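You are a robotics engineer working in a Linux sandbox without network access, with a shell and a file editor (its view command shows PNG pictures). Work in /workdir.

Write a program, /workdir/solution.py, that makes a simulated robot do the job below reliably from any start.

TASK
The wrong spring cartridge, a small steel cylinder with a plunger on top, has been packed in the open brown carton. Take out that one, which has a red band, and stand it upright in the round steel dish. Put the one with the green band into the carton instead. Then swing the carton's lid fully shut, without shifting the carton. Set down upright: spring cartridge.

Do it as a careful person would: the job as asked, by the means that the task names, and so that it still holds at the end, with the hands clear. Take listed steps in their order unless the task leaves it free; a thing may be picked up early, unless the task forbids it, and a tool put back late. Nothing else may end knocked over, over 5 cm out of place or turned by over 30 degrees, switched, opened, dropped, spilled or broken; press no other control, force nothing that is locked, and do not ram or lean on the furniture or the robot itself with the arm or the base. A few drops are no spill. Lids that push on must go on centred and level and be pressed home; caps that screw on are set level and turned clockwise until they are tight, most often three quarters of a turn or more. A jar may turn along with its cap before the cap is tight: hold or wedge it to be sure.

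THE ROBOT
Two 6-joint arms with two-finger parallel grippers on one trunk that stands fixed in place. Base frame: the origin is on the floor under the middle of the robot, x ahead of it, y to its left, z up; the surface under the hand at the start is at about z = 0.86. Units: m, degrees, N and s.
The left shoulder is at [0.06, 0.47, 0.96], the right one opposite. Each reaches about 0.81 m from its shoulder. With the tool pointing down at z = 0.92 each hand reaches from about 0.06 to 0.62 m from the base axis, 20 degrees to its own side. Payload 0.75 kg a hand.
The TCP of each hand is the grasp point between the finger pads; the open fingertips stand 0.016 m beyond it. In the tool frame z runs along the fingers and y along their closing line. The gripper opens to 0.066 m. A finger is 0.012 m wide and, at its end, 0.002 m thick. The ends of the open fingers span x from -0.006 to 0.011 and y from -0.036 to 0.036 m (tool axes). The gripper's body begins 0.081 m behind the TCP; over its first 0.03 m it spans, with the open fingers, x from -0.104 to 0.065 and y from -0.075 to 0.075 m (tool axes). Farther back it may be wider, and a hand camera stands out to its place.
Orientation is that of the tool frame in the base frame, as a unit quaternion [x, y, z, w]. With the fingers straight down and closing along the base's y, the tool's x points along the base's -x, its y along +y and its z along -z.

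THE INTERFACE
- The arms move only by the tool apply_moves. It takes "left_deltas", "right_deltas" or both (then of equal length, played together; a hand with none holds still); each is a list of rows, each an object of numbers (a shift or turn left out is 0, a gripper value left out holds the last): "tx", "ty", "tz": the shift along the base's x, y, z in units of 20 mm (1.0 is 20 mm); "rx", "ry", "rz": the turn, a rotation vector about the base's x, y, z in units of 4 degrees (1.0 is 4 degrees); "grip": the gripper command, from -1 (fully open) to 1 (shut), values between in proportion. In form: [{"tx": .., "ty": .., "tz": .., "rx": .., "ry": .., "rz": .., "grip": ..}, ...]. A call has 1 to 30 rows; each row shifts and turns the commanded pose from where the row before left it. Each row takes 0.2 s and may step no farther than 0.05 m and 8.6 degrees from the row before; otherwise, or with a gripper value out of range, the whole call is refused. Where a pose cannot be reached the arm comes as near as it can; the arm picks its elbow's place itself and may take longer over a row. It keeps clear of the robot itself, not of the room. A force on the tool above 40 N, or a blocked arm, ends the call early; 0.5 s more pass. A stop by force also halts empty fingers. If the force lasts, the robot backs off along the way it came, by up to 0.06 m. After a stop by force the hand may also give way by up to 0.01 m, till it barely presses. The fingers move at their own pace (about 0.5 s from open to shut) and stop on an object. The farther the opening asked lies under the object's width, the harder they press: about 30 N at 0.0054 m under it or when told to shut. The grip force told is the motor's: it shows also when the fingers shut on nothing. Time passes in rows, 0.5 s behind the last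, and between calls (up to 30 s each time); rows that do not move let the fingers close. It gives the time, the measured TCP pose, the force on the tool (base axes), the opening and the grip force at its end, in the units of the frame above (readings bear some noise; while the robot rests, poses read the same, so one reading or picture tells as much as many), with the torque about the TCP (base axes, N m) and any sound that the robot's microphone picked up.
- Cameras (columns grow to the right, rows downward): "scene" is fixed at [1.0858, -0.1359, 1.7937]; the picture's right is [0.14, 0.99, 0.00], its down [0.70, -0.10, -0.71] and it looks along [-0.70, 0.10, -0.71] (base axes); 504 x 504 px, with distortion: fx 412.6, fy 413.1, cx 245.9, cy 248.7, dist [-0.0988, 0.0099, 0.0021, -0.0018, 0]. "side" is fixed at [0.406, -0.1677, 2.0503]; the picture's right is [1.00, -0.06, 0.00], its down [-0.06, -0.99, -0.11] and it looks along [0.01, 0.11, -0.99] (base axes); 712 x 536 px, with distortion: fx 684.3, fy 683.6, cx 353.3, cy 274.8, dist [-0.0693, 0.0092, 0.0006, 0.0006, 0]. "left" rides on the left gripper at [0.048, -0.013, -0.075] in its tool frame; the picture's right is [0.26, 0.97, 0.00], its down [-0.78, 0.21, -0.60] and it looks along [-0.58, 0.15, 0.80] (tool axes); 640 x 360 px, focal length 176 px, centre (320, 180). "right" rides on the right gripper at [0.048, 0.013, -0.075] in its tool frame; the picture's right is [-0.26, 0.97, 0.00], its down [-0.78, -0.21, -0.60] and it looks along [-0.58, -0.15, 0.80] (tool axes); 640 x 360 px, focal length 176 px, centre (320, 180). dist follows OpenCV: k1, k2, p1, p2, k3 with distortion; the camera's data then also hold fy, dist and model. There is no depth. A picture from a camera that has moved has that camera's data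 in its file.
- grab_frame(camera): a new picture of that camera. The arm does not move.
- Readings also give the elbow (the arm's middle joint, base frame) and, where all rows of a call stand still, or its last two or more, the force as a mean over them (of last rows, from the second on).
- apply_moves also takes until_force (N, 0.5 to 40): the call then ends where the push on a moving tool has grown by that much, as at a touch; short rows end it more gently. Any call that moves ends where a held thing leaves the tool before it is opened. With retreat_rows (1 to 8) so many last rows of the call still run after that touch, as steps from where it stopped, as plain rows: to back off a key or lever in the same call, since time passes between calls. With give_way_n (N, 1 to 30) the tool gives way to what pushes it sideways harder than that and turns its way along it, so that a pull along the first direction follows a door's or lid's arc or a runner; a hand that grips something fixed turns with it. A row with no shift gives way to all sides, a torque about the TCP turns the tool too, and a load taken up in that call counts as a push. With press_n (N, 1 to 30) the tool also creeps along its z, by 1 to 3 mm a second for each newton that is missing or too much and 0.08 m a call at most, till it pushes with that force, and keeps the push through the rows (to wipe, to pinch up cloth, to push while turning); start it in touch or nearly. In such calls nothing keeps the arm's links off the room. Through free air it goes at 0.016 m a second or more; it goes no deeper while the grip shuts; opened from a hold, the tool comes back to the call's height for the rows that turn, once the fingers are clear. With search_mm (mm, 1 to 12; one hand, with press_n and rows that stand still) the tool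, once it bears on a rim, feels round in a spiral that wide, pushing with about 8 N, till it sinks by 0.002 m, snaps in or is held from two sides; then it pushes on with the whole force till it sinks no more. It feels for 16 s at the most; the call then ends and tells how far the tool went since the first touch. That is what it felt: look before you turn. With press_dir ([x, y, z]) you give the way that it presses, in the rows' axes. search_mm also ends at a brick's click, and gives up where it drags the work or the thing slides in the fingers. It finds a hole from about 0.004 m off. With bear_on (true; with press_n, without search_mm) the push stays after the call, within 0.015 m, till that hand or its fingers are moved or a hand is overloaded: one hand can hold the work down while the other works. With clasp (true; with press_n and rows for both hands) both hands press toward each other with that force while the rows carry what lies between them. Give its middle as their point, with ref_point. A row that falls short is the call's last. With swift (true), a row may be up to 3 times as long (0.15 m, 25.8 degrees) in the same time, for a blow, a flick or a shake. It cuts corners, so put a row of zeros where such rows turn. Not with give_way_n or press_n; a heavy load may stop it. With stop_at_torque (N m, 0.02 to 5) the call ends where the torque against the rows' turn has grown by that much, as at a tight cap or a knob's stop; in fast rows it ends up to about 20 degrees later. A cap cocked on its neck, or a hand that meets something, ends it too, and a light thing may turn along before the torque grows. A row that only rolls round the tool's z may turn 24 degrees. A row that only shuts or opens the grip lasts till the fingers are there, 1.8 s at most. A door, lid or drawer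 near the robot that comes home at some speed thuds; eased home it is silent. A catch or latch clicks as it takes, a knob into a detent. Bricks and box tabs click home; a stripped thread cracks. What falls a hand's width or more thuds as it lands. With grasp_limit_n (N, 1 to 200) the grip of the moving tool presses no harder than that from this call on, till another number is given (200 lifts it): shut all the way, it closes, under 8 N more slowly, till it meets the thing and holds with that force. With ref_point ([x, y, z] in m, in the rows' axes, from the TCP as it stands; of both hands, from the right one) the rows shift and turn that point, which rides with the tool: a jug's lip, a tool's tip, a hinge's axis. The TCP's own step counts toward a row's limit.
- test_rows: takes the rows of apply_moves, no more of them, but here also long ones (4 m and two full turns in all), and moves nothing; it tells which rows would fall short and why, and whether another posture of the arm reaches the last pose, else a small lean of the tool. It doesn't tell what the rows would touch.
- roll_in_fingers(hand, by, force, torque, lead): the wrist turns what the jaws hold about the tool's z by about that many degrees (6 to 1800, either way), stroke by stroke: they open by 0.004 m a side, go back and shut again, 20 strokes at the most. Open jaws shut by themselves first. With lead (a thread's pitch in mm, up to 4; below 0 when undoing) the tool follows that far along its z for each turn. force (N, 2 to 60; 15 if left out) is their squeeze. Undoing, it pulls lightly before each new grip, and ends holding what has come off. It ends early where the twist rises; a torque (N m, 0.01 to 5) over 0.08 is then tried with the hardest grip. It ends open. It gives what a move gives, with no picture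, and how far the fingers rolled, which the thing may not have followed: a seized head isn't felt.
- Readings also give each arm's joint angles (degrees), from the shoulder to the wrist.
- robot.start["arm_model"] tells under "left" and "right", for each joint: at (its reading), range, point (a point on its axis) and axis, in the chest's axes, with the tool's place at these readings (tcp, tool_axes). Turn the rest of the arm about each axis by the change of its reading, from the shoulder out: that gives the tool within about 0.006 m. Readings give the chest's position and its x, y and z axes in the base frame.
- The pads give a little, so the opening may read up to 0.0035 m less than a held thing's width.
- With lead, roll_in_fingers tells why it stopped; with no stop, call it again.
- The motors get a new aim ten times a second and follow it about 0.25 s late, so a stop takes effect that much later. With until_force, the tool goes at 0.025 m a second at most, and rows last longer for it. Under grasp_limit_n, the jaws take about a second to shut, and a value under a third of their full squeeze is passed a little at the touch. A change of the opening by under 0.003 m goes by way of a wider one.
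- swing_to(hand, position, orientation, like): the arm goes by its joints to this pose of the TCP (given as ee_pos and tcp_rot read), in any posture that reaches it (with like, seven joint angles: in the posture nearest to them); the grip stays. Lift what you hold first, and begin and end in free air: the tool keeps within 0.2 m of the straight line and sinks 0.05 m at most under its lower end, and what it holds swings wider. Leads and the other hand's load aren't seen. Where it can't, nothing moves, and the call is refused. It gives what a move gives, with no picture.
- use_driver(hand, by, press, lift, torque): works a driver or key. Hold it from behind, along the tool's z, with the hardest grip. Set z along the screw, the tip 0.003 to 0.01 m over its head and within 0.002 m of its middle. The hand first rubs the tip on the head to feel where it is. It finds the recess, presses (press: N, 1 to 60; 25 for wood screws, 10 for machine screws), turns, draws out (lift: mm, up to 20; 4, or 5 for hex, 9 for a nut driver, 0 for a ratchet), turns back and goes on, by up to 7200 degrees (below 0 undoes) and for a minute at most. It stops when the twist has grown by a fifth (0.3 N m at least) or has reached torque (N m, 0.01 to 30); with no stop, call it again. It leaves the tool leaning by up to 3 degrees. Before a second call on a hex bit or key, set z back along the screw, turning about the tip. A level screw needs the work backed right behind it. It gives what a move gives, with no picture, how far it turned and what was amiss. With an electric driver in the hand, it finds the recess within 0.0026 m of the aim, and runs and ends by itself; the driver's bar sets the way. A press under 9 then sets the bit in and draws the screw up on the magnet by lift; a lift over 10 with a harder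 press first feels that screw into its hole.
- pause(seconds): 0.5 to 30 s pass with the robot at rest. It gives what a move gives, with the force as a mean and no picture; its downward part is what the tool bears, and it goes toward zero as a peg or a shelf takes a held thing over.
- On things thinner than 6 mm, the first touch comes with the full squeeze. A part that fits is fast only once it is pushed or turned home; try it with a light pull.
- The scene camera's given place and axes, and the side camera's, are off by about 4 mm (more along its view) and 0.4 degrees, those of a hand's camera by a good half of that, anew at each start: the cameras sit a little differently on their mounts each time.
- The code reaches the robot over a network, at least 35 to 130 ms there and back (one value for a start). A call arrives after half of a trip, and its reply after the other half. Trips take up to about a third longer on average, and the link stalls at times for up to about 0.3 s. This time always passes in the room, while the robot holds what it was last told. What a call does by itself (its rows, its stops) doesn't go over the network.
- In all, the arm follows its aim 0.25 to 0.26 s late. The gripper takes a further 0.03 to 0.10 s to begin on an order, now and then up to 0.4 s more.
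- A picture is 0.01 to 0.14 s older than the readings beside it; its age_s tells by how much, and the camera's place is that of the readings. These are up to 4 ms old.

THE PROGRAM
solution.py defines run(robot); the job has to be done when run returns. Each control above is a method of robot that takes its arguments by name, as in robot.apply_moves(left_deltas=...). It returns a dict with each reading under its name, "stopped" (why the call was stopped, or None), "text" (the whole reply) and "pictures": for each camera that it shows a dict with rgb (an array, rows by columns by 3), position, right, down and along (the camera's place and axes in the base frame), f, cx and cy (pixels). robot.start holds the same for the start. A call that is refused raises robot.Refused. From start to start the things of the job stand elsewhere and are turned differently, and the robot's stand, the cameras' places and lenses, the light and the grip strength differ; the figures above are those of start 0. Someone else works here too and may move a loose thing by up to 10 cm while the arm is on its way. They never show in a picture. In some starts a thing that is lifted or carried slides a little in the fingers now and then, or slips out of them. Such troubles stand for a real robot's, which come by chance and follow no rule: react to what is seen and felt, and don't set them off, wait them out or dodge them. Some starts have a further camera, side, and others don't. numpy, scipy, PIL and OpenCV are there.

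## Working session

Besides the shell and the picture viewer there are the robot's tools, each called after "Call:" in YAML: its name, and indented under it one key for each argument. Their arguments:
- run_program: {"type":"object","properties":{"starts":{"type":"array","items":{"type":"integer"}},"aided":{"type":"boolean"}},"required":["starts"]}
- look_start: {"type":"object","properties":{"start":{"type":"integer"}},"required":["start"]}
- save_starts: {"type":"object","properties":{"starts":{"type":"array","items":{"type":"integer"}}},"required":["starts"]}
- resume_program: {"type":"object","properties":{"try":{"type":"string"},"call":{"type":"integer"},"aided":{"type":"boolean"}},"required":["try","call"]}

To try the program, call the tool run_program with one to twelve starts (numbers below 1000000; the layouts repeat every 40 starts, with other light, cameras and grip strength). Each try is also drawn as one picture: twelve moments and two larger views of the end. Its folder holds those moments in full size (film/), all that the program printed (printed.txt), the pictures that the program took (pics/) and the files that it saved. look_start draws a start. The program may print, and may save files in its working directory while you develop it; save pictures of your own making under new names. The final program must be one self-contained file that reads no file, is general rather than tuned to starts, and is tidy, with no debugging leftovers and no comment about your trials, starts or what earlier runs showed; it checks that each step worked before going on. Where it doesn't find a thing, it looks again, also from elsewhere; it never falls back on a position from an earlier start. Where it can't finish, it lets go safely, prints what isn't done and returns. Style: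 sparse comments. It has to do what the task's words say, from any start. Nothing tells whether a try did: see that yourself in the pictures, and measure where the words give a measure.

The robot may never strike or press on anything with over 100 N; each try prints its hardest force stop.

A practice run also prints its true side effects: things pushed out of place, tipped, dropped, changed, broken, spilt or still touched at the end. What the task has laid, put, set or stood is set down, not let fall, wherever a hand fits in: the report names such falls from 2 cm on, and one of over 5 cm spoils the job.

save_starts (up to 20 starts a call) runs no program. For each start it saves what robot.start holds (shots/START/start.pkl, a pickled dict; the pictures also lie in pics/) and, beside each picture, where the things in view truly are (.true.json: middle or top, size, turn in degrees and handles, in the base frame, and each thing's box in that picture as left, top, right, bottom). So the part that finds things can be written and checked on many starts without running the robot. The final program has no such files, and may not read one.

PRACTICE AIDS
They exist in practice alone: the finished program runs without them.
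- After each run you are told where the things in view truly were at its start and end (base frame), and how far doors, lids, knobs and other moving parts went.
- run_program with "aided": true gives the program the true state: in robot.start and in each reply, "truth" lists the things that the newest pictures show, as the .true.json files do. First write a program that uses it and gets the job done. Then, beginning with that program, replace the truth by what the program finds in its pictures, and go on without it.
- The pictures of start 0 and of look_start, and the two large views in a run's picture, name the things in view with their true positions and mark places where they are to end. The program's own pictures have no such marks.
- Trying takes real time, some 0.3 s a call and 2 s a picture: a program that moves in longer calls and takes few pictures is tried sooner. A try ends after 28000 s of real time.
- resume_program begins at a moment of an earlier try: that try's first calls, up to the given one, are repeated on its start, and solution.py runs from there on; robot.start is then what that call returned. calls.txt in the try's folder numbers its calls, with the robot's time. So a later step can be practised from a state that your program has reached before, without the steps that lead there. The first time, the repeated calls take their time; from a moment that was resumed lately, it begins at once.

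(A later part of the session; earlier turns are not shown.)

```bash
cd /workdir && python br.py 51_647 0 100; cat src/y_exp.py; cat runs/051_start647/moves.txt | cut -c1-260 | tail -30
```

```text
   0.0 BEGIN survey
   0.0 #0 call 1 scene {[([450, 51, 876], 0), ([315, -242, 873], 0)], [453, -201], [450, 50, 0.0], 110.1}
   0.0 #1 call 2 side {[([450, 51, 876], 0), ([315, -242, 873], 0)], [453, -201], [450, 50, 0.0], 110.1}
   0.0 carton [440  56] [  0.1 110. ] 0.78
   0.0 dish [ 443 -197] 0.86
   0.0 BEGIN survey
   0.0 #2 call 3 scene {[([450, 51, 876], 0), ([315, -242, 873], 0)], [453, -201], [450, 50, 0.0], 110.1}
   0.0 #3 call 4 side {[([450, 51, 876], 0), ([315, -242, 873], 0)], [453, -201], [450, 50, 0.0], 110.1}
   0.0 carton [440  56] [  0.1 110. ] 0.78
   0.0 dish [ 444 -197] 0.86
   0.0    spots [[438, 56], [310, -240], [414, 76], [466, 44]]
   0.0    route right [ 388  -14 1023][54 32  0] 18 20
  11.0 #4 call 7 right {[([450, 51, 876], 0), ([315, -242, 873], 0)], [453, -201], [450, 50, 0.0], 110.1}
  11.0    at [ 387  -12 1025] want [ 388  -14 1023][54 32  0] dz 0 E [0. 0. 0.] gap 0.0661
  11.0    hand [-10   1   7] [ 2.9  4.9 -5.1] 0.61
  11.0    spots [[463, 63], [436, 42], [352, 111]]
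  11.0    cart [448  51 883] moved [10 -5  4] axis [ 1.  3. 57.] fit 0.66 red 0.36
  11.0    cart [450  54 878] moved [-13  -9  -1] axis [ 1.  2. 57.] fit 0.65 red 0.35
  11.0    cart [447  50 885] moved [11  8  6] axis [ 0.  1. 57.] fit 0.67 red 0.36
  11.0    cart [354 106 876] moved [ 2 -5 -3] axis [57.  6. -2.] fit 0.2 red 0.0
  11.0    route right [ 247 -298 1023][43 32  0] 12 20
  18.0 #5 call 9 right {[([450, 51, 876], 0), ([315, -242, 873], 0)], [453, -201], [450, 50, 0.0], 110.1}
  18.0    at [ 247 -297 1024] want [ 247 -298 1023][43 32  0] dz 7 E [ 2.9  4.9 -5.1] gap 0.0661
  18.0    spots [[317, -245]]
  18.0    cart [ 314 -248  880] moved [ 4 -8  4] axis [ 1.  1. 57.] fit 0.71 red -0.3
  18.0 found green [ 317 -246  877] [ 0.  0. 10.] 0.71
  18.0    route right [ 399  -16 1027][53 32  0] 12 20
  23.1 #6 call 12 right {[([450, 51, 876], 0), ([315, -242, 873], 0)], [453, -201], [450, 50, 0.0], 110.1}
  23.1    at [ 400  -15 1026] want [ 399  -16 1027][53 32  0] dz 7 E [ 2.9  4.9 -5.1] gap 0.0661
  23.1    hand [-4 11  2] [-2.3 -0.9 -1.8] 0.69
  23.1    spots [[463, 54], [439, 36]]
  23.1    cart [454  46 879] moved [ 4 -7  0] axis [-2.  3. 57.] fit 0.66 red 0.4
  23.1 found red [454  46 879] [ 0.  0. 10.] 0.66
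  23.1    grasp right 0.0 9 [452  46 892][62 16 -7]
  23.1    grasp right 0.0 9 [452  46 892][62 16 -7]
  23.1 choose ('r', 'body', 'dish', np.int64(9))
  23.1 BEGIN pick
  27.2 grip 0.046 0.0461 [ 399  -14 1029]
  27.2    grasp right 0.0 9 [452  46 892][62 16 -7]
  27.2    way [452  46 892][62 16 -7] [ 435   21 1027][57 22 -9] [13 17 20 20 20 20 20 20 20 20]
  27.2    route right [ 435   21 1027][57 22 -9] 3 20
  29.9 #7 call 16 right {[([450, 51, 876], 0), ([315, -242, 873], 0)], [453, -201], [450, 50, 0.0], 110.1}
  29.9    at [ 435   20 1027] want [ 435   21 1027][57 22 -9] dz 9 E [ 0.6  3.9 -6.9] gap 0.0461
  29.9    hand [ 6 -7 -7] [2.1 0.3 2.3] 0.66
  29.9    cart [449  49 879] moved [-5  4  0] axis [ 2.  2. 57.] fit 0.8 red 0.31
  29.9    grasp right 0.0 5 [446  49 892][ 62  19 -11]
  29.9    way [446  49 892][ 62  19 -11] [ 431   27 1027][57 25 -9] [10 16 20 20 20 20 20 20 20 20]
  29.9    route right [ 431   27 1027][57 25 -9] 2 19
  36.0 #8 call 21 right {[([450, 51, 876], 0), ([315, -242, 873], 0)], [453, -201], [450, 50, 0.0], 110.1}
  36.0    at [439  44 979] want [440  42 982][57 25 -9] dz 3 E [ 2.6  4.3 -4.5] gap 0.0461
  36.0    hand [-3 -1 -3] [ 0.7 -0.8 -0.5] 0.76
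  36.0    cart [451  51 879] moved [1 2 0] axis [ 0.  1. 57.] fit 0.81 red 0.41
  40.5 #9 call 25 right {[([450, 51, 876], 0), ([315, -242, 873], 0)], [453, -201], [450, 50, 0.0], 110.1}
  40.5    at [451  60 936] want [451  59 937][57 25 -9] dz 0 E [ 3.4  3.5 -5. ] gap 0.0461
  40.5    hand [ 0 -2 -2] [ 1.2 -0.5 -0.1] 0.75
  40.5    cart [450  53 878] moved [-1  2 -1] axis [-1. -1. 57.] fit 0.84 red 0.45
  47.0    reach off 7 [ 1  0 -7] [452  64 907][62 22 -9]
  48.4    !! stopped in row 3 (right hand): the force on the tool passed its limit at 40 N (the readings are from after the stop); the commanded pose 
  48.4 SAY Trying again: stopped in row 3 (right hand): the force on the tool passed its limit at 40 N (the readings are from after the stop); the com
  48.4 BEGIN survey
  48.4    way [447  54 886][ 62  19 -11] [ 431   36 1036][52 31 -9] [-36   9  15  19  20  20  20  20  20  20  20]
  50.0    !! stopped in row 3 (right hand): the force on the tool passed its limit at 40 N (the readings are from after the stop); the commanded pose 
  50.0 SAY Trying again: stopped in row 3 (right hand): the force on the tool passed its limit at 40 N (the readings are from after the stop); the com
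  50.0 BEGIN survey
  50.0    way [449  56 885][63 21 -9] [ 438   42 1035][58 33 -9] [-33  11  16  20  20  20  20  20  20  20  20]
  53.9    !! stopped in row 2 (right hand): the force on the tool passed its limit at 40 N (the readings are from after the stop); the commanded pose 
  53.9 SAY Trying again: stopped in row 2 (right hand): the force on the tool passed its limit at 40 N (the readings are from after the stop); the com
  53.9 BEGIN survey
  53.9    way [452  64 905][63 25 -9] [ 432   38 1025][53 31 -9] [-17  17  20  20  20  20  20  20  20]
  55.3    !! stopped in row 3 (right hand): the force on the tool passed its limit at 40 N (the readings are from after the stop); the commanded pose 
  55.3 SAY Trying again: stopped in row 3 (right hand): the force on the tool passed its limit at 40 N (the readings are from after the stop); the com
  55.3    way [453  65 901][58 26 -9] [ 437   39 1036][58 32 -9] [10 17 20 20 20 20 20 20 20 20]
  57.1    !! stopped in row 3 (right hand): the force on the tool passed its limit at 40 N (the readings are from after the stop); the commanded pose 
  57.1 Traceback (most recent call last):
  File "solution.py", line 1502, in run
    _run(spy)
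    ~~~~^^^^^
  File "solution.py", line 1560, in _run
    job.rest()
    ~~~~~~~~^^
  File "solution.py", line 897, in rest
    self.travel(self.arm, self.arm.home)
    ~~~~~~~~~~~^^^^^^^^^^^^^^^^^^^^^^^^^
  File "solution.py", line 886, in travel
    self.thread(arm, way_out(arm, arm.pose, self)[1:])
    ~~~~~~~~~~~^^^^^^^^^^^^^^^^^^^^^^^^^^^^^^^^^^^^^^^
  File "solution.py", line 875, in thread
    arm.reach(path[i], np.clip(0.35 * room, 0.003, 0.008))
    ~~~~~~~~~^^^^^^^^^^^^^^^^^^^^^^^^^^^^^^^^^^^^^^^^^^^^^
  File "solution.py", line 1402, in g
    r = f(*a, **k)
  File "solution.py", line 800, in reach
    self.send([(position + lead, Rotation.from_rotvec(lead_spin) * rotation)], step=0.012)
    ~~~~~~~~~^^^^^^^^^^^^^^^^^^^^^^^^^^^^^^^^^^^^^^^^^^^^^^^^^^^^^^^^^^^^^^^^^^^^^^^^^^^^^
  File "solution.py", line 762, in send
    self.check(reply['stopped'])
    ~~~~~~~~~~^^^^^^^^^^^^^^^^^^
  File "solution.py", line 775, in check
    raise Setback(stopped)
<run_path>.Setback: stopped in row 3 (right hand): the force on the tool passed its limit at 40 N (the readings are from after the stop); the commande

  57.1 SAY reply['stopped'])
    ~~~~~~~~~~^^^^^^^^^^^^^^^^^^
  File "solution.py", line 775, in check
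    raise Setback(stopped)
<run_path>.Setback: stopped in row 3 (right hand): the force on the tool passed its limit at 40 N (the readings are from after the stop); the commande

  57.1 DONE 37 {[([451, 52, 876], 0), ([315, -242, 873], 0)], [453, -201], [451, 51, 0.0], 110.3}



ROUNDS = 3


def grab(job):
    job.survey()
    if job.arm.load is None:
        if 'green' not in job.parts: job.locate('green')
        part = job.locate('red')
        job.pick(part, *job.choose(part, 'dish'))
    job.thread(job.arm, way_out(job.arm, job.arm.pose, job)[1:])
    return True


def drop(job, rng):
    arm = job.arm
    off = rng.choice([-1, 1], 2) * [(0.09, 0.055), (0.09, rng.uniform(0, 0.055)), (rng.uniform(0.03, 0.09), 0.055)][rng.integers(3)]
    spot = np.r_[job.carton[:2] + off, TABLE + HIGH + 0.035]
    held = stance(arm.load.axis)
    yaw = rng.uniform(-100, 160)
    pose = roomiest(arm, job, trials(arm, [spot]), arm.load.middle, lambda r: -1e-4 * np.minimum(np.abs(r[:, 4] - held), 60) + 5e-5 * np.abs(r[:, 3] - yaw))[1]
    job.travel(arm, pose + (0, 0, 0.03, 0, 0, 0))
    arm.reach(pose)
    arm.load = None
    arm.grip(OPEN)
    note('DROP')
    job.parts['red'].middle = job.resting_at(job.carton)
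    return True


def _run(robot):
    job = Job(robot)
    job.survey()
    rng = np.random.default_rng(int(1e7 * abs(job.dish[0])))
    for k in range(ROUNDS):
        if not persist(lambda: grab(job), 4) or not persist(lambda: drop(job, rng), 1): break
        t0, seen = T[0], []
        def step():
            try:
                job.deliver('red', 'dish')
            finally:
                seen.append(job.parts['red'])
            return True
        ok = persist(step, 8)
        print('ROUND', k, ok, 'tries', len(seen), 'time %.0f' % (T[0] - t0), job.last_aim, TRUTH['carton'], TRUTH['lid'], TRUTH['parts'])
        if not ok: break
    else:
        persist(lambda: job.deliver('red', 'dish'), 8)
    job.rest()
5 10.0 right 18 [ 386  -18 1014] 0.0661 0.2 [-11.2, -16.0, -4.7] [54.3, 19.6, 0.0, 77.7, -0.5, 51.5, 0.5] None {'parts': [([450, 51, 876], 0), ([315, -242, 873], 0)], 'dish': [453, -201], 'carton': [450, 50, 0.0], 'lid': 110.1}
6 11.0 right 2 [ 387  -12 1025] 0.0661 0.0 [-12.8, -16.6, -6.8] [54.3, 19.8, 0.0, 75.7, 0.5, 52.1, -0.5] None {'parts': [([450, 51, 876], 0), ([315, -242, 873], 0)], 'dish': [453, -201], 'carton': [450, 50, 0.0], 'lid': 110.1}
8 18.0 right 12 [ 247 -297 1017] 0.0661 0.0 [7.6, 11.3, 4.5] [45.4, -41.3, 0.0, 139.3, -4.5, 48.6, -2.2] None {'parts': [([450, 51, 876], 0), ([315, -242, 873], 0)], 'dish': [453, -201], 'carton': [450, 50, 0.0], 'lid': 110.1}
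10 22.1 right 12 [ 397  -19 1013] 0.0661 0.2 [-11.9, -17.7, -6.7] [54.1, 19.9, 0.0, 78.0, -3.4, 49.5, -4.3] None {'parts': [([450, 51, 876], 0), ([315, -242, 873], 0)], 'dish': [453, -201], 'carton': [450, 50, 0.0], 'lid': 110.1}
11 23.1 right 2 [ 400  -15 1020] 0.0661 0.0 [-11.8, -17.8, -6.5] [54.2, 20.7, 0.0, 75.5, -3.4, 51.2, -4.4] None {'parts': [([450, 51, 876], 0), ([315, -242, 873], 0)], 'dish': [453, -201], 'carton': [450, 50, 0.0], 'lid': 110.1}
13 27.2 right 3 [ 399  -14 1020] 0.0461 0.0 [-6.8, -8.2, -0.8] [54.2, 20.8, 0.0, 75.3, -2.9, 51.3, -4.9] None {'parts': [([450, 51, 876], 0), ([315, -242, 873], 0)], 'dish': [453, -201], 'carton': [450, 50, 0.0], 'lid': 110.1}
14 28.9 right 3 [ 434   20 1008] 0.0461 0.1 [-17.6, -26.8, -8.8] [55.5, 38.8, 0.0, 45.4, -9.4, 71.1, -5.7] None {'parts': [([450, 51, 876], 0), ([315, -242, 873], 0)], 'dish': [453, -201], 'carton': [450, 50, 0.0], 'lid': 110.1}
15 29.9 right 2 [ 435   20 1018] 0.0461 0.0 [-17.1, -27.1, -10.8] [55.7, 39.2, 0.0, 42.8, -10.1, 73.2, -5.8] None {'parts': [([450, 51, 876], 0), ([315, -242, 873], 0)], 'dish': [453, -201], 'carton': [450, 50, 0.0], 'lid': 110.1}
17 32.5 right 2 [ 431   27 1015] 0.0461 0.1 [2.6, 1.7, 4.0] [57.0, 39.3, 0.0, 43.6, -12.1, 71.8, -3.1] None {'parts': [([450, 51, 876], 0), ([315, -242, 873], 0)], 'dish': [453, -201], 'carton': [450, 50, 0.0], 'lid': 110.1}
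18 33.5 right 2 [ 430   28 1015] 0.0461 0.0 [-5.8, -9.4, -6.0] [57.1, 39.3, 0.0, 43.8, -12.5, 71.6, -2.4] None {'parts': [([450, 51, 876], 0), ([315, -242, 873], 0)], 'dish': [453, -201], 'carton': [450, 50, 0.0], 'lid': 110.1}
19 34.4 right 2 [ 431   28 1026] 0.0461 0.2 [-12.9, -20.5, -9.7] [57.1, 39.3, 0.0, 41.6, -12.5, 73.1, -2.5] None {'parts': [([450, 51, 876], 0), ([315, -242, 873], 0)], 'dish': [453, -201], 'carton': [450, 50, 0.0], 'lid': 110.1}
20 36.0 right 5 [439  44 976] 0.0461 0.0 [2.2, 5.7, 6.7] [57.1, 44.1, 0.0, 42.5, -12.5, 67.8, -2.0] None {'parts': [([450, 51, 876], 0), ([315, -242, 873], 0)], 'dish': [453, -201], 'carton': [450, 50, 0.0], 'lid': 110.1}
22 38.2 right 2 [445  48 963] 0.0461 0.0 [-18.0, -25.6, -6.1] [57.0, 47.7, 0.0, 37.9, -12.5, 69.8, -2.3] None {'parts': [([450, 51, 876], 0), ([315, -242, 873], 0)], 'dish': [453, -201], 'carton': [450, 50, 0.0], 'lid': 110.1}
23 39.3 right 3 [448  52 951] 0.0461 0.2 [-15.2, -23.7, -3.4] [57.0, 49.9, 0.0, 36.0, -12.5, 69.8, -2.3] None {'parts': [([450, 51, 876], 0), ([315, -242, 873], 0)], 'dish': [453, -201], 'carton': [450, 50, 0.0], 'lid': 110.1}
24 40.5 right 3 [451  60 936] 0.0461 0.2 [-19.2, -28.9, -3.4] [57.0, 52.5, 0.0, 34.0, -12.1, 68.7, -2.5] None {'parts': [([450, 51, 876], 0), ([315, -242, 873], 0)], 'dish': [453, -201], 'carton': [450, 50, 0.0], 'lid': 110.1}
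26 42.9 right 3 [454  63 924] 0.0461 0.1 [-19.6, -31.2, -6.6] [57.0, 55.0, 0.0, 31.5, -12.3, 69.2, -2.5] None {'parts': [([450, 51, 876], 0), ([315, -242, 873], 0)], 'dish': [453, -201], 'carton': [450, 50, 0.0], 'lid': 110.1}
27 44.1 right 3 [451  66 908] 0.0461 0.1 [-6.1, -9.2, 1.8] [57.0, 64.7, 0.0, 14.3, -10.5, 79.8, -9.6] None {'parts': [([450, 51, 876], 0), ([315, -242, 873], 0)], 'dish': [453, -201], 'carton': [450, 50, 0.0], 'lid': 110.1}
28 45.1 right 2 [452  62 886] 0.0461 0.1 [16.9, 26.4, -0.3] [56.7, 63.4, 0.0, 20.8, -10.3, 76.3, -9.6] None {'parts': [([450, 51, 876], 0), ([315, -242, 873], 0)], 'dish': [453, -201], 'carton': [450, 50, 0.0], 'lid': 110.1}
29 46.1 right 2 [452  63 891] 0.0461 0.0 [21.5, 32.5, -0.2] [56.6, 61.1, 0.0, 24.7, -10.3, 73.8, -8.6] None {'parts': [([450, 51, 876], 0), ([315, -242, 873], 0)], 'dish': [453, -201], 'carton': [450, 50, 0.0], 'lid': 110.1}
30 47.0 right 2 [453  63 901] 0.0461 0.1 [21.2, 32.3, 0.6] [56.6, 59.7, 0.0, 25.6, -10.5, 73.1, -8.6] None {'parts': [([450, 51, 876], 0), ([315, -242, 873], 0)], 'dish': [453, -201], 'carton': [450, 50, 0.0], 'lid': 110.1}
31 48.4 right 3 [447  54 887] 0.0458 0.0 [11.2, 18.6, 3.8] [57.4, 57.8, 0.0, 31.7, -13.4, 71.7, -7.1] stopped in row 3 (right hand): the force on the tool passed its limit at 40 N (the readings are from after the stop); the commanded pose is now the measured o
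32 50.0 right 3 [449  56 886] 0.0461 0.0 [18.1, 27.0, 8.0] [56.6, 57.4, 0.0, 32.8, -10.6, 69.7, -8.5] stopped in row 3 (right hand): the force on the tool passed its limit at 40 N (the readings are from after the stop); the commanded pose is now the measured o
33 51.5 right 3 [450  60 886] 0.0461 0.0 [14.6, 22.5, -0.4] [56.5, 57.1, 0.0, 33.6, -10.1, 67.9, -8.3] None {'parts': [([451, 52, 876], 0), ([315, -242, 873], 0)], 'dish': [453, -201], 'carton': [451, 51, 0.0], 'lid': 110.3}
34 52.6 right 3 [451  61 892] 0.0461 0.0 [-2.4, -2.0, -9.7] [56.5, 56.9, 0.0, 33.0, -10.2, 67.9, -8.3] None {'parts': [([451, 52, 876], 0), ([315, -242, 873], 0)], 'dish': [453, -201], 'carton': [451, 51, 0.0], 'lid': 110.3}
35 53.9 right 2 [452  64 906] 0.0461 0.1 [12.1, 17.8, 3.4] [56.4, 55.2, 0.0, 33.9, -9.8, 66.9, -8.7] stopped in row 2 (right hand): the force on the tool passed its limit at 40 N (the readings are from after the stop); the commanded pose is now the measured on
36 55.3 right 3 [453  65 902] 0.0461 0.1 [11.4, 18.8, 4.6] [56.9, 55.0, 0.0, 35.7, -12.0, 64.8, -2.6] stopped in row 3 (right hand): the force on the tool passed its limit at 40 N (the readings are from after the stop); the commanded pose is now the measured o
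37 57.1 right 3 [456  69 895] 0.0461 0.2 [12.1, 18.9, 3.6] [55.9, 54.9, 0.0, 37.4, -8.6, 61.4, -9.0] stopped in row 3 (right hand): the force on the tool passed its limit at 40 N (the readings are from after the stop); the commanded pose is now the measured on
```

```bash
cd /workdir && for s in 641 642 644 648 649; do python br.py 51_$s; echo; done
```

```text
051_start641 choose r body dish 4 23:pick 43:<the cartridge is out of sight.> choose r head dish -2 64:pick gap0.0128 DROP choose l body lay* -34 153:pick gap0.0286 214:put lay stand lay layin stand 220:off9 stand touch 0 load ([-1, 0, 18], 95) 262:<ROUND 0 True tries 1 time 122 (bench, 0.016) [43> choose r body stand 1 278:pick gap0.0213 311:!!None [heard: thud] DROP choose r body lay* -10 328:pick gap0.0414 383:put lay stand lay layin lay 391:off9 lay 422:!!SLIP 422:<stopped in row 8 (right hand): the held thing left> 422:put lay 427:<the cartridge slipped out of the fingers.> choose r body lay 9 437:pick gap0.0211 463:put lay touch 0 load ([4, -1, 10], 103) 504:<ROUND 1 True tries 3 time 193 (bench, 0.012) [43> choose r body stand 8 517:pick gap0.0288 558:!!None [heard: thud] DROP choose r body lay* -15 574:pick gap0.0216 629:put lay 674:off10 touch -1 load ([-2, 0, 14], -51) 684:<ROUND 2 True tries 1 time 126 (bench, 0.012) [42> choose r body stand 2 702:pick gap0.0211 729:put stand touch -1 load ([0, 0, 11], -53) choose r body dish 20 779:pick gap0.0214 796:put dish touch -1 load ([0, 0, 16], 2) 842 DONE 537 {[([469, -152, 887], 0), ([240, -209, 873], 0)], [470, -150], [428, 49, -2.0], 115.0}

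051_start642 choose r body dish 12 19:pick gap0.0214 75:!!None [heard: thud] DROP choose r body lay -36 105:pick gap0.0216 149:put lay touch 2 load ([2, -2, 16], 95) 190:<ROUND 0 True tries 1 time 115 (bench, 0.012) [40> choose r body dish -1 202:pick 219:<the cartridge is out of sight.> choose r body dish -2 238:pick gap0.0286 DROP choose r body lay 2 300:pick gap0.0275 355:put lay 366:!!None [heard: thud] 366:<the cartridge slipped out of the fingers.> 367:!!SLIP 367:<stopped in row 1 (right hand): the held thing left> choose r body dish 3 380:pick gap0.0213 408:put dish 420:<the cartridge slipped out of the fingers.> 420:!!SLIP 420:<stopped in row 2 (right hand): the held thing left> choose r body lay -23 435:pick gap0.026 484:put lay touch -19 NOSTALL ([0, -2, 17], -129) 529:<the cartridge found no floor.> 540:put lay touch -19 NOSTALL ([2, -4, 17], -129) 565:<the cartridge found no floor.> 576:put lay touch -18 NOSTALL ([2, -3, 17], -130) 600:<the cartridge found no floor.> 610:put lay touch -17 NOSTALL ([2, -2, 17], -129) 637:<the cartridge found no floor.> 637:<ROUND 1 False tries 8 time 354 None [409, -55, -4.> 648 DONE 465 {[([301, -464, 1151], 140), ([419, -188, 873], 0)], [430, -332], [409, -55, -4.0], 115.0}

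051_start644 choose r body dish 12 21:pick gap0.021 63:<the cartridge slipped out of the fingers.> 64:!!SLIP 64:<stopped in row 2 (right hand): the held thing left> choose r body lay -7 83:pick 117:<the cartridge is out of sight.> choose r body lay -27 146:pick 194:off13 194:<the hand is held up.> 213 DONE 129 {[([531, -30, 875], 95), ([297, -122, 873], 0)], [444, -221], [449, 0, 0.0], 113.7}

051_start648 choose r body dish 13 21:pick 44:<the cartridge is out of sight.> choose r body dish -14 64:pick 100:off9 gap0.0213 127:F40 151:!!short row 9 (row 9: the arm is stretched; short by 0.021 m and 7.0 152:!!short row 2 (row 2: the arm is stretched; short by 0.011 m and 4.0 154:!!short row 1 (row 1: the arm is stretched; short by 0.008 m and 2.0 155:!!short row 1 (row 1: the arm is stretched; short by 0.006 m and 1.0 157:!!short row 1 (row 1: the arm is stretched; short by 0.008 m and 1.0 160:F40 161:!!stopped in row 3 (right hand): the force on the tool passed its lim 161:<reply[stopped])> 161 DONE 91 {[([587, -4, 978], 89), ([416, -164, 873], 0)], [435, -354], [528, -9, 6.0], 114.9}

051_start649 choose r body dish 8 13:pick 31:<the cartridge is out of sight.> choose r body dish 8 51:pick gap0.0252 105:off8 113:!!short row 4 (row 4: the arm is stretched; short by 0.022 m and 6.0 114:!!short row 1 (row 1: the arm is stretched; short by 0.013 m and 3.0 115:!!short row 1 (row 1: the arm is stretched; short by 0.024 m and 6.0 117:!!short row 1 (row 1: the arm is stretched; short by 0.007 m and 2.0 118:!!short row 1 (row 1: the arm is stretched; short by 0.01 m and 2.0 120:!!short row 1 (row 1: the arm is stretched; short by 0.008 m and 2.0 121:off43 122:!!short row 2 (row 2: the arm is stretched; short by 0.012 m and 2.0 124:!!short row 2 (row 2: the arm is stretched; short by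 0.012 m and 2.0 125:!!short row 2 (row 2: the arm is stretched; short by 0.011 m and 2.0 127:!!short row 1 (row 1: the arm is stretched; short by 0.005 m and 1.0 128:off24 129:!!None [heard: thud] DROP 137:!!stopped in row 22 (right hand): the arm was blocked; the commanded  137:<stopped in row 22 (right hand): the arm was blocke> 137:!!short row 1 (row 1: joint 3, 5 at its end (1 is at the shoulder); 138:!!short row 1 (row 1: joint 3, 5 at its end (1 is at the shoulder); 139:!!short row 1 (row 1: joint 3, 5 at its end (1 is at the shoulder); 140:!!short row 1 (row 1: joint 3, 5 at its end (1 is at the shoulder); 141:!!short row 1 (row 1: joint 3, 5 at its end (1 is at the shoulder); 141:!!short row 1 (row 1: joint 3, 5 at its end (1 is at the shoulder); 142:!!short row 1 (row 1: joint 3, 5 at its end (1 is at the shoulder); 143:!!short row 1 (row 1: joint 3, 5 at its end (1 is at the shoulder); 144:!!short row 1 (row 1: joint 3, 5 at its end (1 is at the shoulder); 148:!!short row 1 (row 1: joint 3, 5 at its end (1 is at the shoulder); 149:!!short row 1 (row 1: joint 3, 5 at its end (1 is at the shoulder); 150:!!short row 1 (row 1: joint 3, 5 at its end (1 is at the shoulder); 151:!!short row 1 (row 1: joint 3, 5 at its end (1 is at the shoulder); 151:!!short row 1 (row 1: joint 3, 5 at its end (1 is at the shoulder); 152:!!short row 1 (row 1: joint 3, 5 at its end (1 is at the shoulder); 153:!!short row 1 (row 1: joint 3, 5 at its end (1 is at the shoulder); 154:!!short row 1 (row 1: joint 3, 5 at its end (1 is at the shoulder); 154:!!short row 1 (row 1: joint 3, 5 at its end (1 is at the shoulder); 155:!!short row 1 (row 1: joint 3, 5 at its end (1 is at the shoulder); 156:!!short row 1 (row 1: joint 3, 5 at its end (1 is at the shoulder); 157:!!short row 1 (row 1: joint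 3, 5 at its end (1 is at the shoulder); 158:!!short row 1 (row 1: joint 3, 5 at its end (1 is at the shoulder); 158:!!short row 1 (row 1: joint 3, 5 at its end (1 is at the shoulder); 159:!!short row 1 (row 1: joint 3, 5 at its end (1 is at the shoulder); 160:!!short row 1 (row 1: joint 3, 5 at its end (1 is at the shoulder); 161:!!short row 1 (row 1: joint 3, 5 at its end (1 is at the shoulder); 163:!!short row 1 (row 1: joint 3, 5 at its end (1 is at the shoulder); 165:!!short row 1 (row 1: joint 3, 5 at its end (1 is at the shoulder); 165:off308 choose r body stand -37 165:pick 182:!!short row 1 (row 1: joint 3, 5 at its end (1 is at the shoulder); 183:!!short row 1 (row 1: joint 3, 5 at its end (1 is at the shoulder); 184:!!short row 1 (row 1: joint 3, 5 at its end (1 is at the shoulder); 184:!!short row 1 (row 1: joint 3, 5 at its end (1 is at the shoulder); 185:!!short row 1 (row 1: joint 3, 5 at its end (1 is at the shoulder); 186:!!short row 1 (row 1: joint 3, 5 at its end (1 is at the shoulder); 188:!!short row 1 (row 1: joint 3, 5 at its end (1 is at the shoulder); 189:!!short row 1 (row 1: joint 3, 5 at its end (1 is at the shoulder); 191:!!short row 1 (row 1: joint 3, 5 at its end (1 is at the shoulder); 192:off360 194:!!short row 1 (row 1: joint 3, 5 at its end (1 is at the shoulder); 196:!!short row 1 (row 1: joint 3, 5 at its end (1 is at the shoulder); 197:!!short row 1 (row 1: joint 3, 5 at its end (1 is at the shoulder); 199:!!short row 1 (row 1: joint 3, 5 at its end (1 is at the shoulder); 200:off357 200:!!short row 1 (row 1: joint 3, 5 at its end (1 is at the shoulder); 201:!!short row 1 (row 1: joint 3, 5 at its end (1 is at the shoulder); 203:!!short row 1 (row 1: joint 3, 5 at its end (1 is at the shoulder); 204:!!short row 1 (row 1: joint 3, 5 at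 its end (1 is at the shoulder); 206:!!short row 1 (row 1: joint 3, 5 at its end (1 is at the shoulder); 207:!!short row 1 (row 1: joint 3, 5 at its end (1 is at the shoulder); 208:off359 208:<the hand is held up.> 209:!!short row 1 (row 1: joint 3, 5 at its end (1 is at the shoulder); 211:!!short row 1 (row 1: joint 3, 5 at its end (1 is at the shoulder); 212:!!short row 1 (row 1: joint 3, 5 at its end (1 is at the shoulder); 214:!!short row 1 (row 1: joint 3, 5 at its end (1 is at the shoulder); 214:off348 215:!!short row 1 (row 1: joint 3, 5 at its end (1 is at the shoulder); 216:!!short row 1 (row 1: joint 3, 5 at its end (1 is at the shoulder); 217:!!short row 1 (row 1: joint 3, 5 at its end (1 is at the shoulder); 218:!!short row 1 (row 1: joint 3, 5 at its end (1 is at the shoulder); 218:!!short row 1 (row 1: joint 3, 5 at its end (1 is at the shoulder); 219:!!short row 1 (row 1: joint 3, 5 at its end (1 is at the shoulder); 220:!!short row 1 (row 1: joint 3, 5 at its end (1 is at the shoulder); 221:!!short row 1 (row 1: joint 3, 5 at its end (1 is at the shoulder); 222:!!short row 1 (row 1: joint 3, 5 at its end (1 is at the shoulder); 222:!!short row 1 (row 1: joint 3, 5 at its end (1 is at the shoulder); 223:!!short row 1 (row 1: joint 3, 5 at its end (1 is at the shoulder); 224:!!short row 1 (row 1: joint 3, 5 at its end (1 is at the shoulder); 225:!!short row 1 (row 1: joint 3, 5 at its end (1 is at the shoulder); 226:!!short row 1 (row 1: joint 3, 5 at its end (1 is at the shoulder); 226:!!short row 1 (row 1: joint 3, 5 at its end (1 is at the shoulder); 227:!!short row 1 (row 1: joint 3, 5 at its end (1 is at the shoulder); 228:!!short row 1 (row 1: joint 3, 5 at its end (1 is at the shoulder); 229:!!short row 1 (row 1: joint 3, 5 at its end (1 is at the shoulder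); 229:!!short row 1 (row 1: joint 3, 5 at its end (1 is at the shoulder); 230:!!short row 1 (row 1: joint 3, 5 at its end (1 is at the shoulder); 234:!!short row 1 (row 1: joint 3, 5 at its end (1 is at the shoulder); 235:!!short row 1 (row 1: joint 3, 5 at its end (1 is at the shoulder); 236:!!short row 1 (row 1: joint 3, 5 at its end (1 is at the shoulder); 237:!!short row 1 (row 1: joint 3, 5 at its end (1 is at the shoulder); 237:!!short row 1 (row 1: joint 3, 5 at its end (1 is at the shoulder); 238:!!short row 1 (row 1: joint 3, 5 at its end (1 is at the shoulder); 239:!!short row 1 (row 1: joint 3, 5 at its end (1 is at the shoulder); 240:!!short row 1 (row 1: joint 3, 5 at its end (1 is at the shoulder); 241:!!short row 1 (row 1: joint 3, 5 at its end (1 is at the shoulder); 242:!!short row 1 (row 1: joint 3, 5 at its end (1 is at the shoulder); 242:!!short row 1 (row 1: joint 3, 5 at its end (1 is at the shoulder); 243:!!short row 1 (row 1: joint 3, 5 at its end (1 is at the shoulder); 244:!!short row 1 (row 1: joint 3, 5 at its end (1 is at the shoulder); 245:!!short row 1 (row 1: joint 3, 5 at its end (1 is at the shoulder); 245:!!short row 1 (row 1: joint 3, 5 at its end (1 is at the shoulder); 246:!!short row 1 (row 1: joint 3, 5 at its end (1 is at the shoulder); 247:!!short row 1 (row 1: joint 3, 5 at its end (1 is at the shoulder); 248:!!short row 1 (row 1: joint 3, 5 at its end (1 is at the shoulder); 249:!!short row 1 (row 1: joint 3, 5 at its end (1 is at the shoulder); 251:!!short row 1 (row 1: joint 3, 5 at its end (1 is at the shoulder); 253:!!short row 1 (row 1: joint 3, 5 at its end (1 is at the shoulder); 253:off286 choose r head dish -39 253:pick 271:!!short row 1 (row 1: joint 3, 5 at its end (1 is at the shoulder); 272:!!short row 1 (row 1: joint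 3, 5 at its end (1 is at the shoulder); 274:!!short row 1 (row 1: joint 3, 5 at its end (1 is at the shoulder); 275:!!short row 1 (row 1: joint 3, 5 at its end (1 is at the shoulder); 277:!!short row 1 (row 1: joint 3, 5 at its end (1 is at the shoulder); 278:!!short row 1 (row 1: joint 3, 5 at its end (1 is at the shoulder); 279:off257 280:!!short row 1 (row 1: joint 3, 5 at its end (1 is at the shoulder); 281:!!short row 1 (row 1: joint 3, 5 at its end (1 is at the shoulder); 281:!!short row 1 (row 1: joint 3, 5 at its end (1 is at the shoulder); 282:!!short row 1 (row 1: joint 3, 5 at its end (1 is at the shoulder); 283:!!short row 1 (row 1: joint 3, 5 at its end (1 is at the shoulder); 284:!!short row 1 (row 1: joint 3, 5 at its end (1 is at the shoulder); 284:!!short row 1 (row 1: joint 3, 5 at its end (1 is at the shoulder); 286:!!short row 1 (row 1: joint 3, 5 at its end (1 is at the shoulder); 288:!!short row 1 (row 1: joint 3, 5 at its end (1 is at the shoulder); 290:!!short row 1 (row 1: joint 3, 5 at its end (1 is at the shoulder); 290:off309 293:!!short row 1 (row 1: joint 3, 5 at its end (1 is at the shoulder); 294:!!short row 1 (row 1: joint 3, 5 at its end (1 is at the shoulder); 295:!!short row 1 (row 1: joint 3, 5 at its end (1 is at the shoulder); 296:!!short row 1 (row 1: joint 3, 5 at its end (1 is at the shoulder); 297:!!short row 1 (row 1: joint 3, 5 at its end (1 is at the shoulder); 297:!!short row 1 (row 1: joint 3, 5 at its end (1 is at the shoulder); 298:!!short row 1 (row 1: joint 3, 5 at its end (1 is at the shoulder); 299:!!short row 1 (row 1: joint 3, 5 at its end (1 is at the shoulder); 300:!!short row 1 (row 1: joint 3, 5 at its end (1 is at the shoulder); 301:!!short row 1 (row 1: joint 3, 5 at its end (1 is at the shoulder); 301:!!short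 row 1 (row 1: joint 3, 5 at its end (1 is at the shoulder); 302:!!short row 1 (row 1: joint 3, 5 at its end (1 is at the shoulder); 303:!!short row 1 (row 1: joint 3, 5 at its end (1 is at the shoulder); 304:!!short row 1 (row 1: joint 3, 5 at its end (1 is at the shoulder); 305:!!short row 3 (row 3: joint 3 at its end (1 is at the shoulder); sho 307:!!short row 4 (row 4: joint 3 at its end (1 is at the shoulder); sho 308:!!short row 3 (row 3: joint 3 at its end (1 is at the shoulder); sho 309:!!short row 3 (row 3: joint 3 at its end (1 is at the shoulder); sho 310:!!short row 2 (row 2: joint 3 at its end (1 is at the shoulder); sho 311:!!short row 2 (row 2: joint 3 at its end (1 is at the shoulder); sho 312:!!short row 2 (row 2: joint 3 at its end (1 is at the shoulder); sho 313:!!short row 1 (row 1: joint 3 at its end (1 is at the shoulder); sho 314:!!short row 1 (row 1: joint 3 at its end (1 is at the shoulder); sho 315:!!short row 1 (row 1: joint 3 at its end (1 is at the shoulder); sho 317:!!short row 1 (row 1: joint 3 at its end (1 is at the shoulder); sho 319:!!short row 1 (row 1: joint 3 at its end (1 is at the shoulder); sho 319:off53 320:!!short row 1 (row 1: joint 3 at its end (1 is at the shoulder); sho 321:!!short row 1 (row 1: joint 3 at its end (1 is at the shoulder); sho 323:!!short row 1 (row 1: joint 3 at its end (1 is at the shoulder); sho 324:!!short row 1 (row 1: joint 3 at its end (1 is at the shoulder); sho 326:!!short row 1 (row 1: joint 3 at its end (1 is at the shoulder); sho 327:!!short row 1 (row 1: joint 3 at its end (1 is at the shoulder); sho 328:off25 328:<the hand is held up.> 329:!!short row 1 (row 1: joint 3 at its end (1 is < truncated 17878 characters >o 647:off103 648:!!short row 1 (row 1: joint 3 at its end (1 is at the shoulder);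 sho 649:!!short row 1 (row 1: joint 3 at its end (1 is at the shoulder); sho 650:!!short row 1 (row 1: joint 3 at its end (1 is at the shoulder); sho 650:!!short row 1 (row 1: joint 3 at its end (1 is at the shoulder); sho 651:!!short row 1 (row 1: joint 3 at its end (1 is at the shoulder); sho 652:!!short row 1 (row 1: joint 3 at its end (1 is at the shoulder); sho 653:!!short row 1 (row 1: joint 3 at its end (1 is at the shoulder); sho 654:!!short row 1 (row 1: joint 3 at its end (1 is at the shoulder); sho 656:!!short row 1 (row 1: joint 3 at its end (1 is at the shoulder); sho 658:!!short row 1 (row 1: joint 3 at its end (1 is at the shoulder); sho 659:off103 661:!!short row 1 (row 1: joint 3 at its end (1 is at the shoulder); sho 663:!!short row 1 (row 1: joint 3 at its end (1 is at the shoulder); sho 664:!!short row 1 (row 1: joint 3 at its end (1 is at the shoulder); sho 666:!!short row 1 (row 1: joint 3 at its end (1 is at the shoulder); sho 667:off80 667:!!short row 1 (row 1: joint 3 at its end (1 is at the shoulder); sho 668:!!short row 1 (row 1: joint 3 at its end (1 is at the shoulder); sho 670:!!short row 1 (row 1: joint 3 at its end (1 is at the shoulder); sho 671:!!short row 1 (row 1: joint 3 at its end (1 is at the shoulder); sho 673:!!short row 1 (row 1: joint 3 at its end (1 is at the shoulder); sho 675:!!short row 1 (row 1: joint 3 at its end (1 is at the shoulder); sho 675:off65 675:<the hand is held up.> 676:!!short row 1 (row 1: joint 3 at its end (1 is at the shoulder); sho 678:!!short row 1 (row 1: joint 3 at its end (1 is at the shoulder); sho 679:!!short row 1 (row 1: joint 3 at its end (1 is at the shoulder); sho 681:!!short row 1 (row 1: joint 3 at its end (1 is at the shoulder); sho 682:off40 683:!!short row 1 (row 1: joint 3 at its end (1 is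 at the shoulder); sho 683:!!short row 1 (row 1: joint 3 at its end (1 is at the shoulder); sho 684:!!short row 1 (row 1: joint 3 at its end (1 is at the shoulder); sho 685:!!short row 1 (row 1: joint 3 at its end (1 is at the shoulder); sho 686:!!short row 1 (row 1: joint 3 at its end (1 is at the shoulder); sho 686:!!short row 1 (row 1: joint 3 at its end (1 is at the shoulder); sho 687:!!short row 1 (row 1: joint 3 at its end (1 is at the shoulder); sho 688:!!short row 1 (row 1: joint 3 at its end (1 is at the shoulder); sho 689:!!short row 1 (row 1: joint 3 at its end (1 is at the shoulder); sho 690:!!short row 1 (row 1: joint 3 at its end (1 is at the shoulder); sho 690:!!short row 1 (row 1: joint 3 at its end (1 is at the shoulder); sho 691:!!short row 1 (row 1: joint 3 at its end (1 is at the shoulder); sho 692:!!short row 1 (row 1: joint 3 at its end (1 is at the shoulder); sho 693:!!short row 1 (row 1: joint 3 at its end (1 is at the shoulder); sho 694:!!short row 1 (row 1: joint 3 at its end (1 is at the shoulder); sho 695:!!short row 1 (row 1: joint 3 at its end (1 is at the shoulder); sho 695:!!short row 1 (row 1: joint 3 at its end (1 is at the shoulder); sho 696:!!short row 1 (row 1: joint 3 at its end (1 is at the shoulder); sho 697:!!short row 1 (row 1: joint 3 at its end (1 is at the shoulder); sho 698:!!short row 1 (row 1: joint 3 at its end (1 is at the shoulder); sho 702:!!short row 1 (row 1: joint 3 at its end (1 is at the shoulder); sho 703:!!short row 1 (row 1: joint 3 at its end (1 is at the shoulder); sho 704:!!short row 1 (row 1: joint 3 at its end (1 is at the shoulder); sho 705:!!short row 1 (row 1: joint 3 at its end (1 is at the shoulder); sho 706:!!short row 1 (row 1: joint 3 at its end (1 is at the shoulder); sho 706:!!short row 1 (row 1: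 joint 3 at its end (1 is at the shoulder); sho 707:!!short row 1 (row 1: joint 3 at its end (1 is at the shoulder); sho 708:!!short row 1 (row 1: joint 3 at its end (1 is at the shoulder); sho 709:!!short row 1 (row 1: joint 3 at its end (1 is at the shoulder); sho 710:!!short row 1 (row 1: joint 3 at its end (1 is at the shoulder); sho 711:!!short row 1 (row 1: joint 3 at its end (1 is at the shoulder); sho 711:!!short row 1 (row 1: joint 3 at its end (1 is at the shoulder); sho 712:!!short row 1 (row 1: joint 3 at its end (1 is at the shoulder); sho 713:!!short row 1 (row 1: joint 3 at its end (1 is at the shoulder); sho 714:!!short row 1 (row 1: joint 3 at its end (1 is at the shoulder); sho 715:!!short row 1 (row 1: joint 3 at its end (1 is at the shoulder); sho 715:!!short row 1 (row 1: joint 3 at its end (1 is at the shoulder); sho 716:!!short row 1 (row 1: joint 3 at its end (1 is at the shoulder); sho 718:!!short row 1 (row 1: joint 3 at its end (1 is at the shoulder); sho 719:!!short row 1 (row 1: joint 3 at its end (1 is at the shoulder); sho 721:!!short row 1 (row 1: joint 3 at its end (1 is at the shoulder); sho 722:off82 choose r body stand -40 722:pick 739:!!short row 1 (row 1: joint 3 at its end (1 is at the shoulder); sho 740:!!short row 1 (row 1: joint 3 at its end (1 is at the shoulder); sho 742:!!short row 1 (row 1: joint 3 at its end (1 is at the shoulder); sho 743:!!short row 1 (row 1: joint 3 at its end (1 is at the shoulder); sho 745:!!short row 1 (row 1: joint 3 at its end (1 is at the shoulder); sho 746:!!short row 1 (row 1: joint 3 at its end (1 is at the shoulder); sho 747:off60 748:!!short row 1 (row 1: joint 3 at its end (1 is at the shoulder); sho 749:!!short row 1 (row 1: joint 3 at its end (1 is at the shoulder); sho 750:!!short row 1 (row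 1: joint 3 at its end (1 is at the shoulder); sho 751:!!short row 1 (row 1: joint 3 at its end (1 is at the shoulder); sho 751:!!short row 1 (row 1: joint 3 at its end (1 is at the shoulder); sho 752:!!short row 1 (row 1: joint 3 at its end (1 is at the shoulder); sho 753:!!short row 1 (row 1: joint 3 at its end (1 is at the shoulder); sho 754:!!short row 1 (row 1: joint 3 at its end (1 is at the shoulder); sho 755:!!short row 1 (row 1: joint 3 at its end (1 is at the shoulder); sho 757:!!short row 1 (row 1: joint 3 at its end (1 is at the shoulder); sho 759:!!short row 1 (row 1: joint 3 at its end (1 is at the shoulder); sho 760:off57 763:!!short row 1 (row 1: joint 3 at its end (1 is at the shoulder); sho 764:!!short row 1 (row 1: joint 3 at its end (1 is at the shoulder); sho 764:!!short row 1 (row 1: joint 3 at its end (1 is at the shoulder); sho 765:!!short row 1 (row 1: joint 3 at its end (1 is at the shoulder); sho 766:!!short row 1 (row 1: joint 3 at its end (1 is at the shoulder); sho 767:!!short row 1 (row 1: joint 3 at its end (1 is at the shoulder); sho 768:!!short row 1 (row 1: joint 3 at its end (1 is at the shoulder); sho 768:!!short row 1 (row 1: joint 3 at its end (1 is at the shoulder); sho 769:!!short row 1 (row 1: joint 3 at its end (1 is at the shoulder); sho 770:!!short row 1 (row 1: joint 3 at its end (1 is at the shoulder); sho 771:!!short row 1 (row 1: joint 3 at its end (1 is at the shoulder); sho 772:!!short row 1 (row 1: joint 3 at its end (1 is at the shoulder); sho 773:!!short row 1 (row 1: joint 3 at its end (1 is at the shoulder); sho 774:!!short row 1 (row 1: joint 3 at its end (1 is at the shoulder); sho 775:!!short row 1 (row 1: joint 3 at its end (1 is at the shoulder); sho 776:!!short row 1 (row 1: joint 3 at its end (1 is at the shoulder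); sho 778:!!short row 1 (row 1: joint 3 at its end (1 is at the shoulder); sho 780:!!short row 1 (row 1: joint 3 at its end (1 is at the shoulder); sho 781:off33 781:!!short row 1 (row 1: joint 3 at its end (1 is at the shoulder); sho 782:!!short row 1 (row 1: joint 3 at its end (1 is at the shoulder); sho 784:!!short row 1 (row 1: joint 3 at its end (1 is at the shoulder); sho 785:!!short row 1 (row 1: joint 3 at its end (1 is at the shoulder); sho 787:!!short row 1 (row 1: joint 3 at its end (1 is at the shoulder); sho 789:!!short row 1 (row 1: joint 3 at its end (1 is at the shoulder); sho 789:off21 789:<the hand is held up.> 790:!!short row 1 (row 1: joint 3 at its end (1 is at the shoulder); sho 792:!!short row 1 (row 1: joint 3 at its end (1 is at the shoulder); sho 793:!!short row 1 (row 1: joint 3 at its end (1 is at the shoulder); sho 795:!!short row 1 (row 1: joint 3 at its end (1 is at the shoulder); sho 796:off15 796:!!short row 1 (row 1: joint 3 at its end (1 is at the shoulder); sho 797:!!short row 1 (row 1: joint 3 at its end (1 is at the shoulder); sho 798:!!short row 1 (row 1: joint 3 at its end (1 is at the shoulder); sho 799:!!short row 1 (row 1: joint 3 at its end (1 is at the shoulder); sho 800:!!short row 1 (row 1: joint 3 at its end (1 is at the shoulder); sho 800:!!short row 1 (row 1: joint 3 at its end (1 is at the shoulder); sho 801:!!short row 1 (row 1: joint 3 at its end (1 is at the shoulder); sho 802:!!short row 1 (row 1: joint 3 at its end (1 is at the shoulder); sho 803:!!short row 1 (row 1: joint 3 at its end (1 is at the shoulder); sho 804:!!short row 1 (row 1: joint 3 at its end (1 is at the shoulder); sho 804:!!short row 1 (row 1: joint 3 at its end (1 is at the shoulder); sho 805:!!short row 1 (row 1: joint 3 at its end (1 is at the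 shoulder); sho 806:!!short row 1 (row 1: joint 3 at its end (1 is at the shoulder); sho 807:!!short row 1 (row 1: joint 3 at its end (1 is at the shoulder); sho 807:!!short row 1 (row 1: joint 3 at its end (1 is at the shoulder); sho 809:!!short row 1 (row 1: joint 3 at its end (1 is at the shoulder); sho 809:!!short row 1 (row 1: joint 3 at its end (1 is at the shoulder); sho 810:!!short row 1 (row 1: joint 3 at its end (1 is at the shoulder); sho 811:!!short row 1 (row 1: joint 3 at its end (1 is at the shoulder); sho 812:!!short row 1 (row 1: joint 3 at its end (1 is at the shoulder); sho 816:!!short row 1 (row 1: joint 3 at its end (1 is at the shoulder); sho 817:!!short row 1 (row 1: joint 3 at its end (1 is at the shoulder); sho 817:!!short row 1 (row 1: joint 3 at its end (1 is at the shoulder); sho 818:!!short row 1 (row 1: joint 3 at its end (1 is at the shoulder); sho 819:!!short row 1 (row 1: joint 3 at its end (1 is at the shoulder); sho 820:!!short row 1 (row 1: joint 3 at its end (1 is at the shoulder); sho 821:!!short row 1 (row 1: joint 3 at its end (1 is at the shoulder); sho 822:!!short row 1 (row 1: joint 3 at its end (1 is at the shoulder); sho 822:!!short row 1 (row 1: joint 3 at its end (1 is at the shoulder); sho 823:!!short row 1 (row 1: joint 3 at its end (1 is at the shoulder); sho 824:!!short row 1 (row 1: joint 3 at its end (1 is at the shoulder); sho 825:!!short row 1 (row 1: joint 3 at its end (1 is at the shoulder); sho 825:!!short row 1 (row 1: joint 3 at its end (1 is at the shoulder); sho 826:!!short row 1 (row 1: joint 3 at its end (1 is at the shoulder); sho 827:!!short row 1 (row 1: joint 3 at its end (1 is at the shoulder); sho 828:!!short row 1 (row 1: joint 3 at its end (1 is at the shoulder); sho 829:!!short row 1 (row 1: joint 3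 at its end (1 is at the shoulder); sho 830:!!short row 1 (row 1: joint 3 at its end (1 is at the shoulder); sho 831:!!short row 1 (row 1: joint 3 at its end (1 is at the shoulder); sho 833:!!short row 1 (row 1: joint 3 at its end (1 is at the shoulder); sho 834:!!short row 1 (row 1: joint 3 at its end (1 is at the shoulder); sho 835:off74 choose r body stand -27 835:pick 853:!!short row 1 (row 1: joint 3 at its end (1 is at the shoulder); sho 854:!!short row 1 (row 1: joint 3 at its end (1 is at the shoulder); sho 855:!!short row 1 (row 1: joint 3 at its end (1 is at the shoulder); sho 857:!!short row 1 (row 1: joint 3 at its end (1 is at the shoulder); sho 858:!!short row 1 (row 1: joint 3 at its end (1 is at the shoulder); sho 860:!!short row 1 (row 1: joint 3 at its end (1 is at the shoulder); sho 861:off36 861:!!short row 1 (row 1: joint 3 at its end (1 is at the shoulder); sho 862:!!short row 1 (row 1: joint 3 at its end (1 is at the shoulder); sho 863:!!short row 1 (row 1: joint 3 at its end (1 is at the shoulder); sho 864:!!short row 1 (row 1: joint 3 at its end (1 is at the shoulder); sho 865:!!short row 1 (row 1: joint 3 at its end (1 is at the shoulder); sho 866:!!short row 1 (row 1: joint 3 at its end (1 is at the shoulder); sho 868:!!short row 1 (row 1: joint 3 at its end (1 is at the shoulder); sho 870:!!short row 1 (row 1: joint 3 at its end (1 is at the shoulder); sho 871:off39 873:!!short row 1 (row 1: joint 3 at its end (1 is at the shoulder); sho 875:!!short row 1 (row 1: joint 3 at its end (1 is at the shoulder); sho 876:!!short row 1 (row 1: joint 3 at its end (1 is at the shoulder); sho 878:!!short row 1 (row 1: joint 3 at its end (1 is at the shoulder); sho 879:off25 879:!!short row 1 (row 1: joint 3 at its end (1 is at the shoulder); sho 880:!!short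 row 1 (row 1: joint 3 at its end (1 is at the shoulder); sho 882:!!short row 1 (row 1: joint 3 at its end (1 is at the shoulder); sho 883:!!short row 1 (row 1: joint 3 at its end (1 is at the shoulder); sho 885:!!short row 1 (row 1: joint 3 at its end (1 is at the shoulder); sho 887:!!short row 1 (row 1: joint 3 at its end (1 is at the shoulder); sho 887:off24 887:<the hand is held up.> 887:<ROUND 0 False tries 8 time 758 None [500, 0, 0.0] > 888:!!short row 1 (row 1: joint 3 at its end (1 is at the shoulder); sho 890:!!short row 1 (row 1: joint 3 at its end (1 is at the shoulder); sho 892:!!short row 1 (row 1: joint 3 at its end (1 is at the shoulder); sho 893:!!short row 1 (row 1: joint 3 at its end (1 is at the shoulder); sho 894:off9 895:!!short row 1 (row 1: joint 3 at its end (1 is at the shoulder); sho 896:!!short row 1 (row 1: joint 3 at its end (1 is at the shoulder); sho 896:!!short row 1 (row 1: joint 3 at its end (1 is at the shoulder); sho 897:!!short row 1 (row 1: joint 3 at its end (1 is at the shoulder); sho 898:!!short row 1 (row 1: joint 3 at its end (1 is at the shoulder); sho 899:!!short row 1 (row 1: joint 3 at its end (1 is at the shoulder); sho 900:!!short row 1 (row 1: joint 3 at its end (1 is at the shoulder); sho 900:!!short row 1 (row 1: joint 3 at its end (1 is at the shoulder); sho 901:!!short row 1 (row 1: joint 3 at its end (1 is at the shoulder); sho 902:!!short row 1 (row 1: joint 3 at its end (1 is at the shoulder); sho 903:!!short row 1 (row 1: joint 3 at its end (1 is at the shoulder); sho 903:!!short row 1 (row 1: joint 3 at its end (1 is at the shoulder); sho 904:!!short row 1 (row 1: joint 3 at its end (1 is at the shoulder); sho 905:!!short row 1 (row 1: joint 3 at its end (1 is at the shoulder); sho 906:!!short row 1 (row 1: joint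 3 at its end (1 is at the shoulder); sho 907:!!short row 1 (row 1: joint 3 at its end (1 is at the shoulder); sho 908:!!short row 1 (row 1: joint 3 at its end (1 is at the shoulder); sho 908:!!short row 1 (row 1: joint 3 at its end (1 is at the shoulder); sho 909:!!short row 1 (row 1: joint 3 at its end (1 is at the shoulder); sho 910:!!short row 1 (row 1: joint 3 at its end (1 is at the shoulder); sho 911 DONE 907 {[([596, 65, 876], 0), ([344, -227, 873], 0)], [493, -283], [500, 0, 0.0], 110.1}
```

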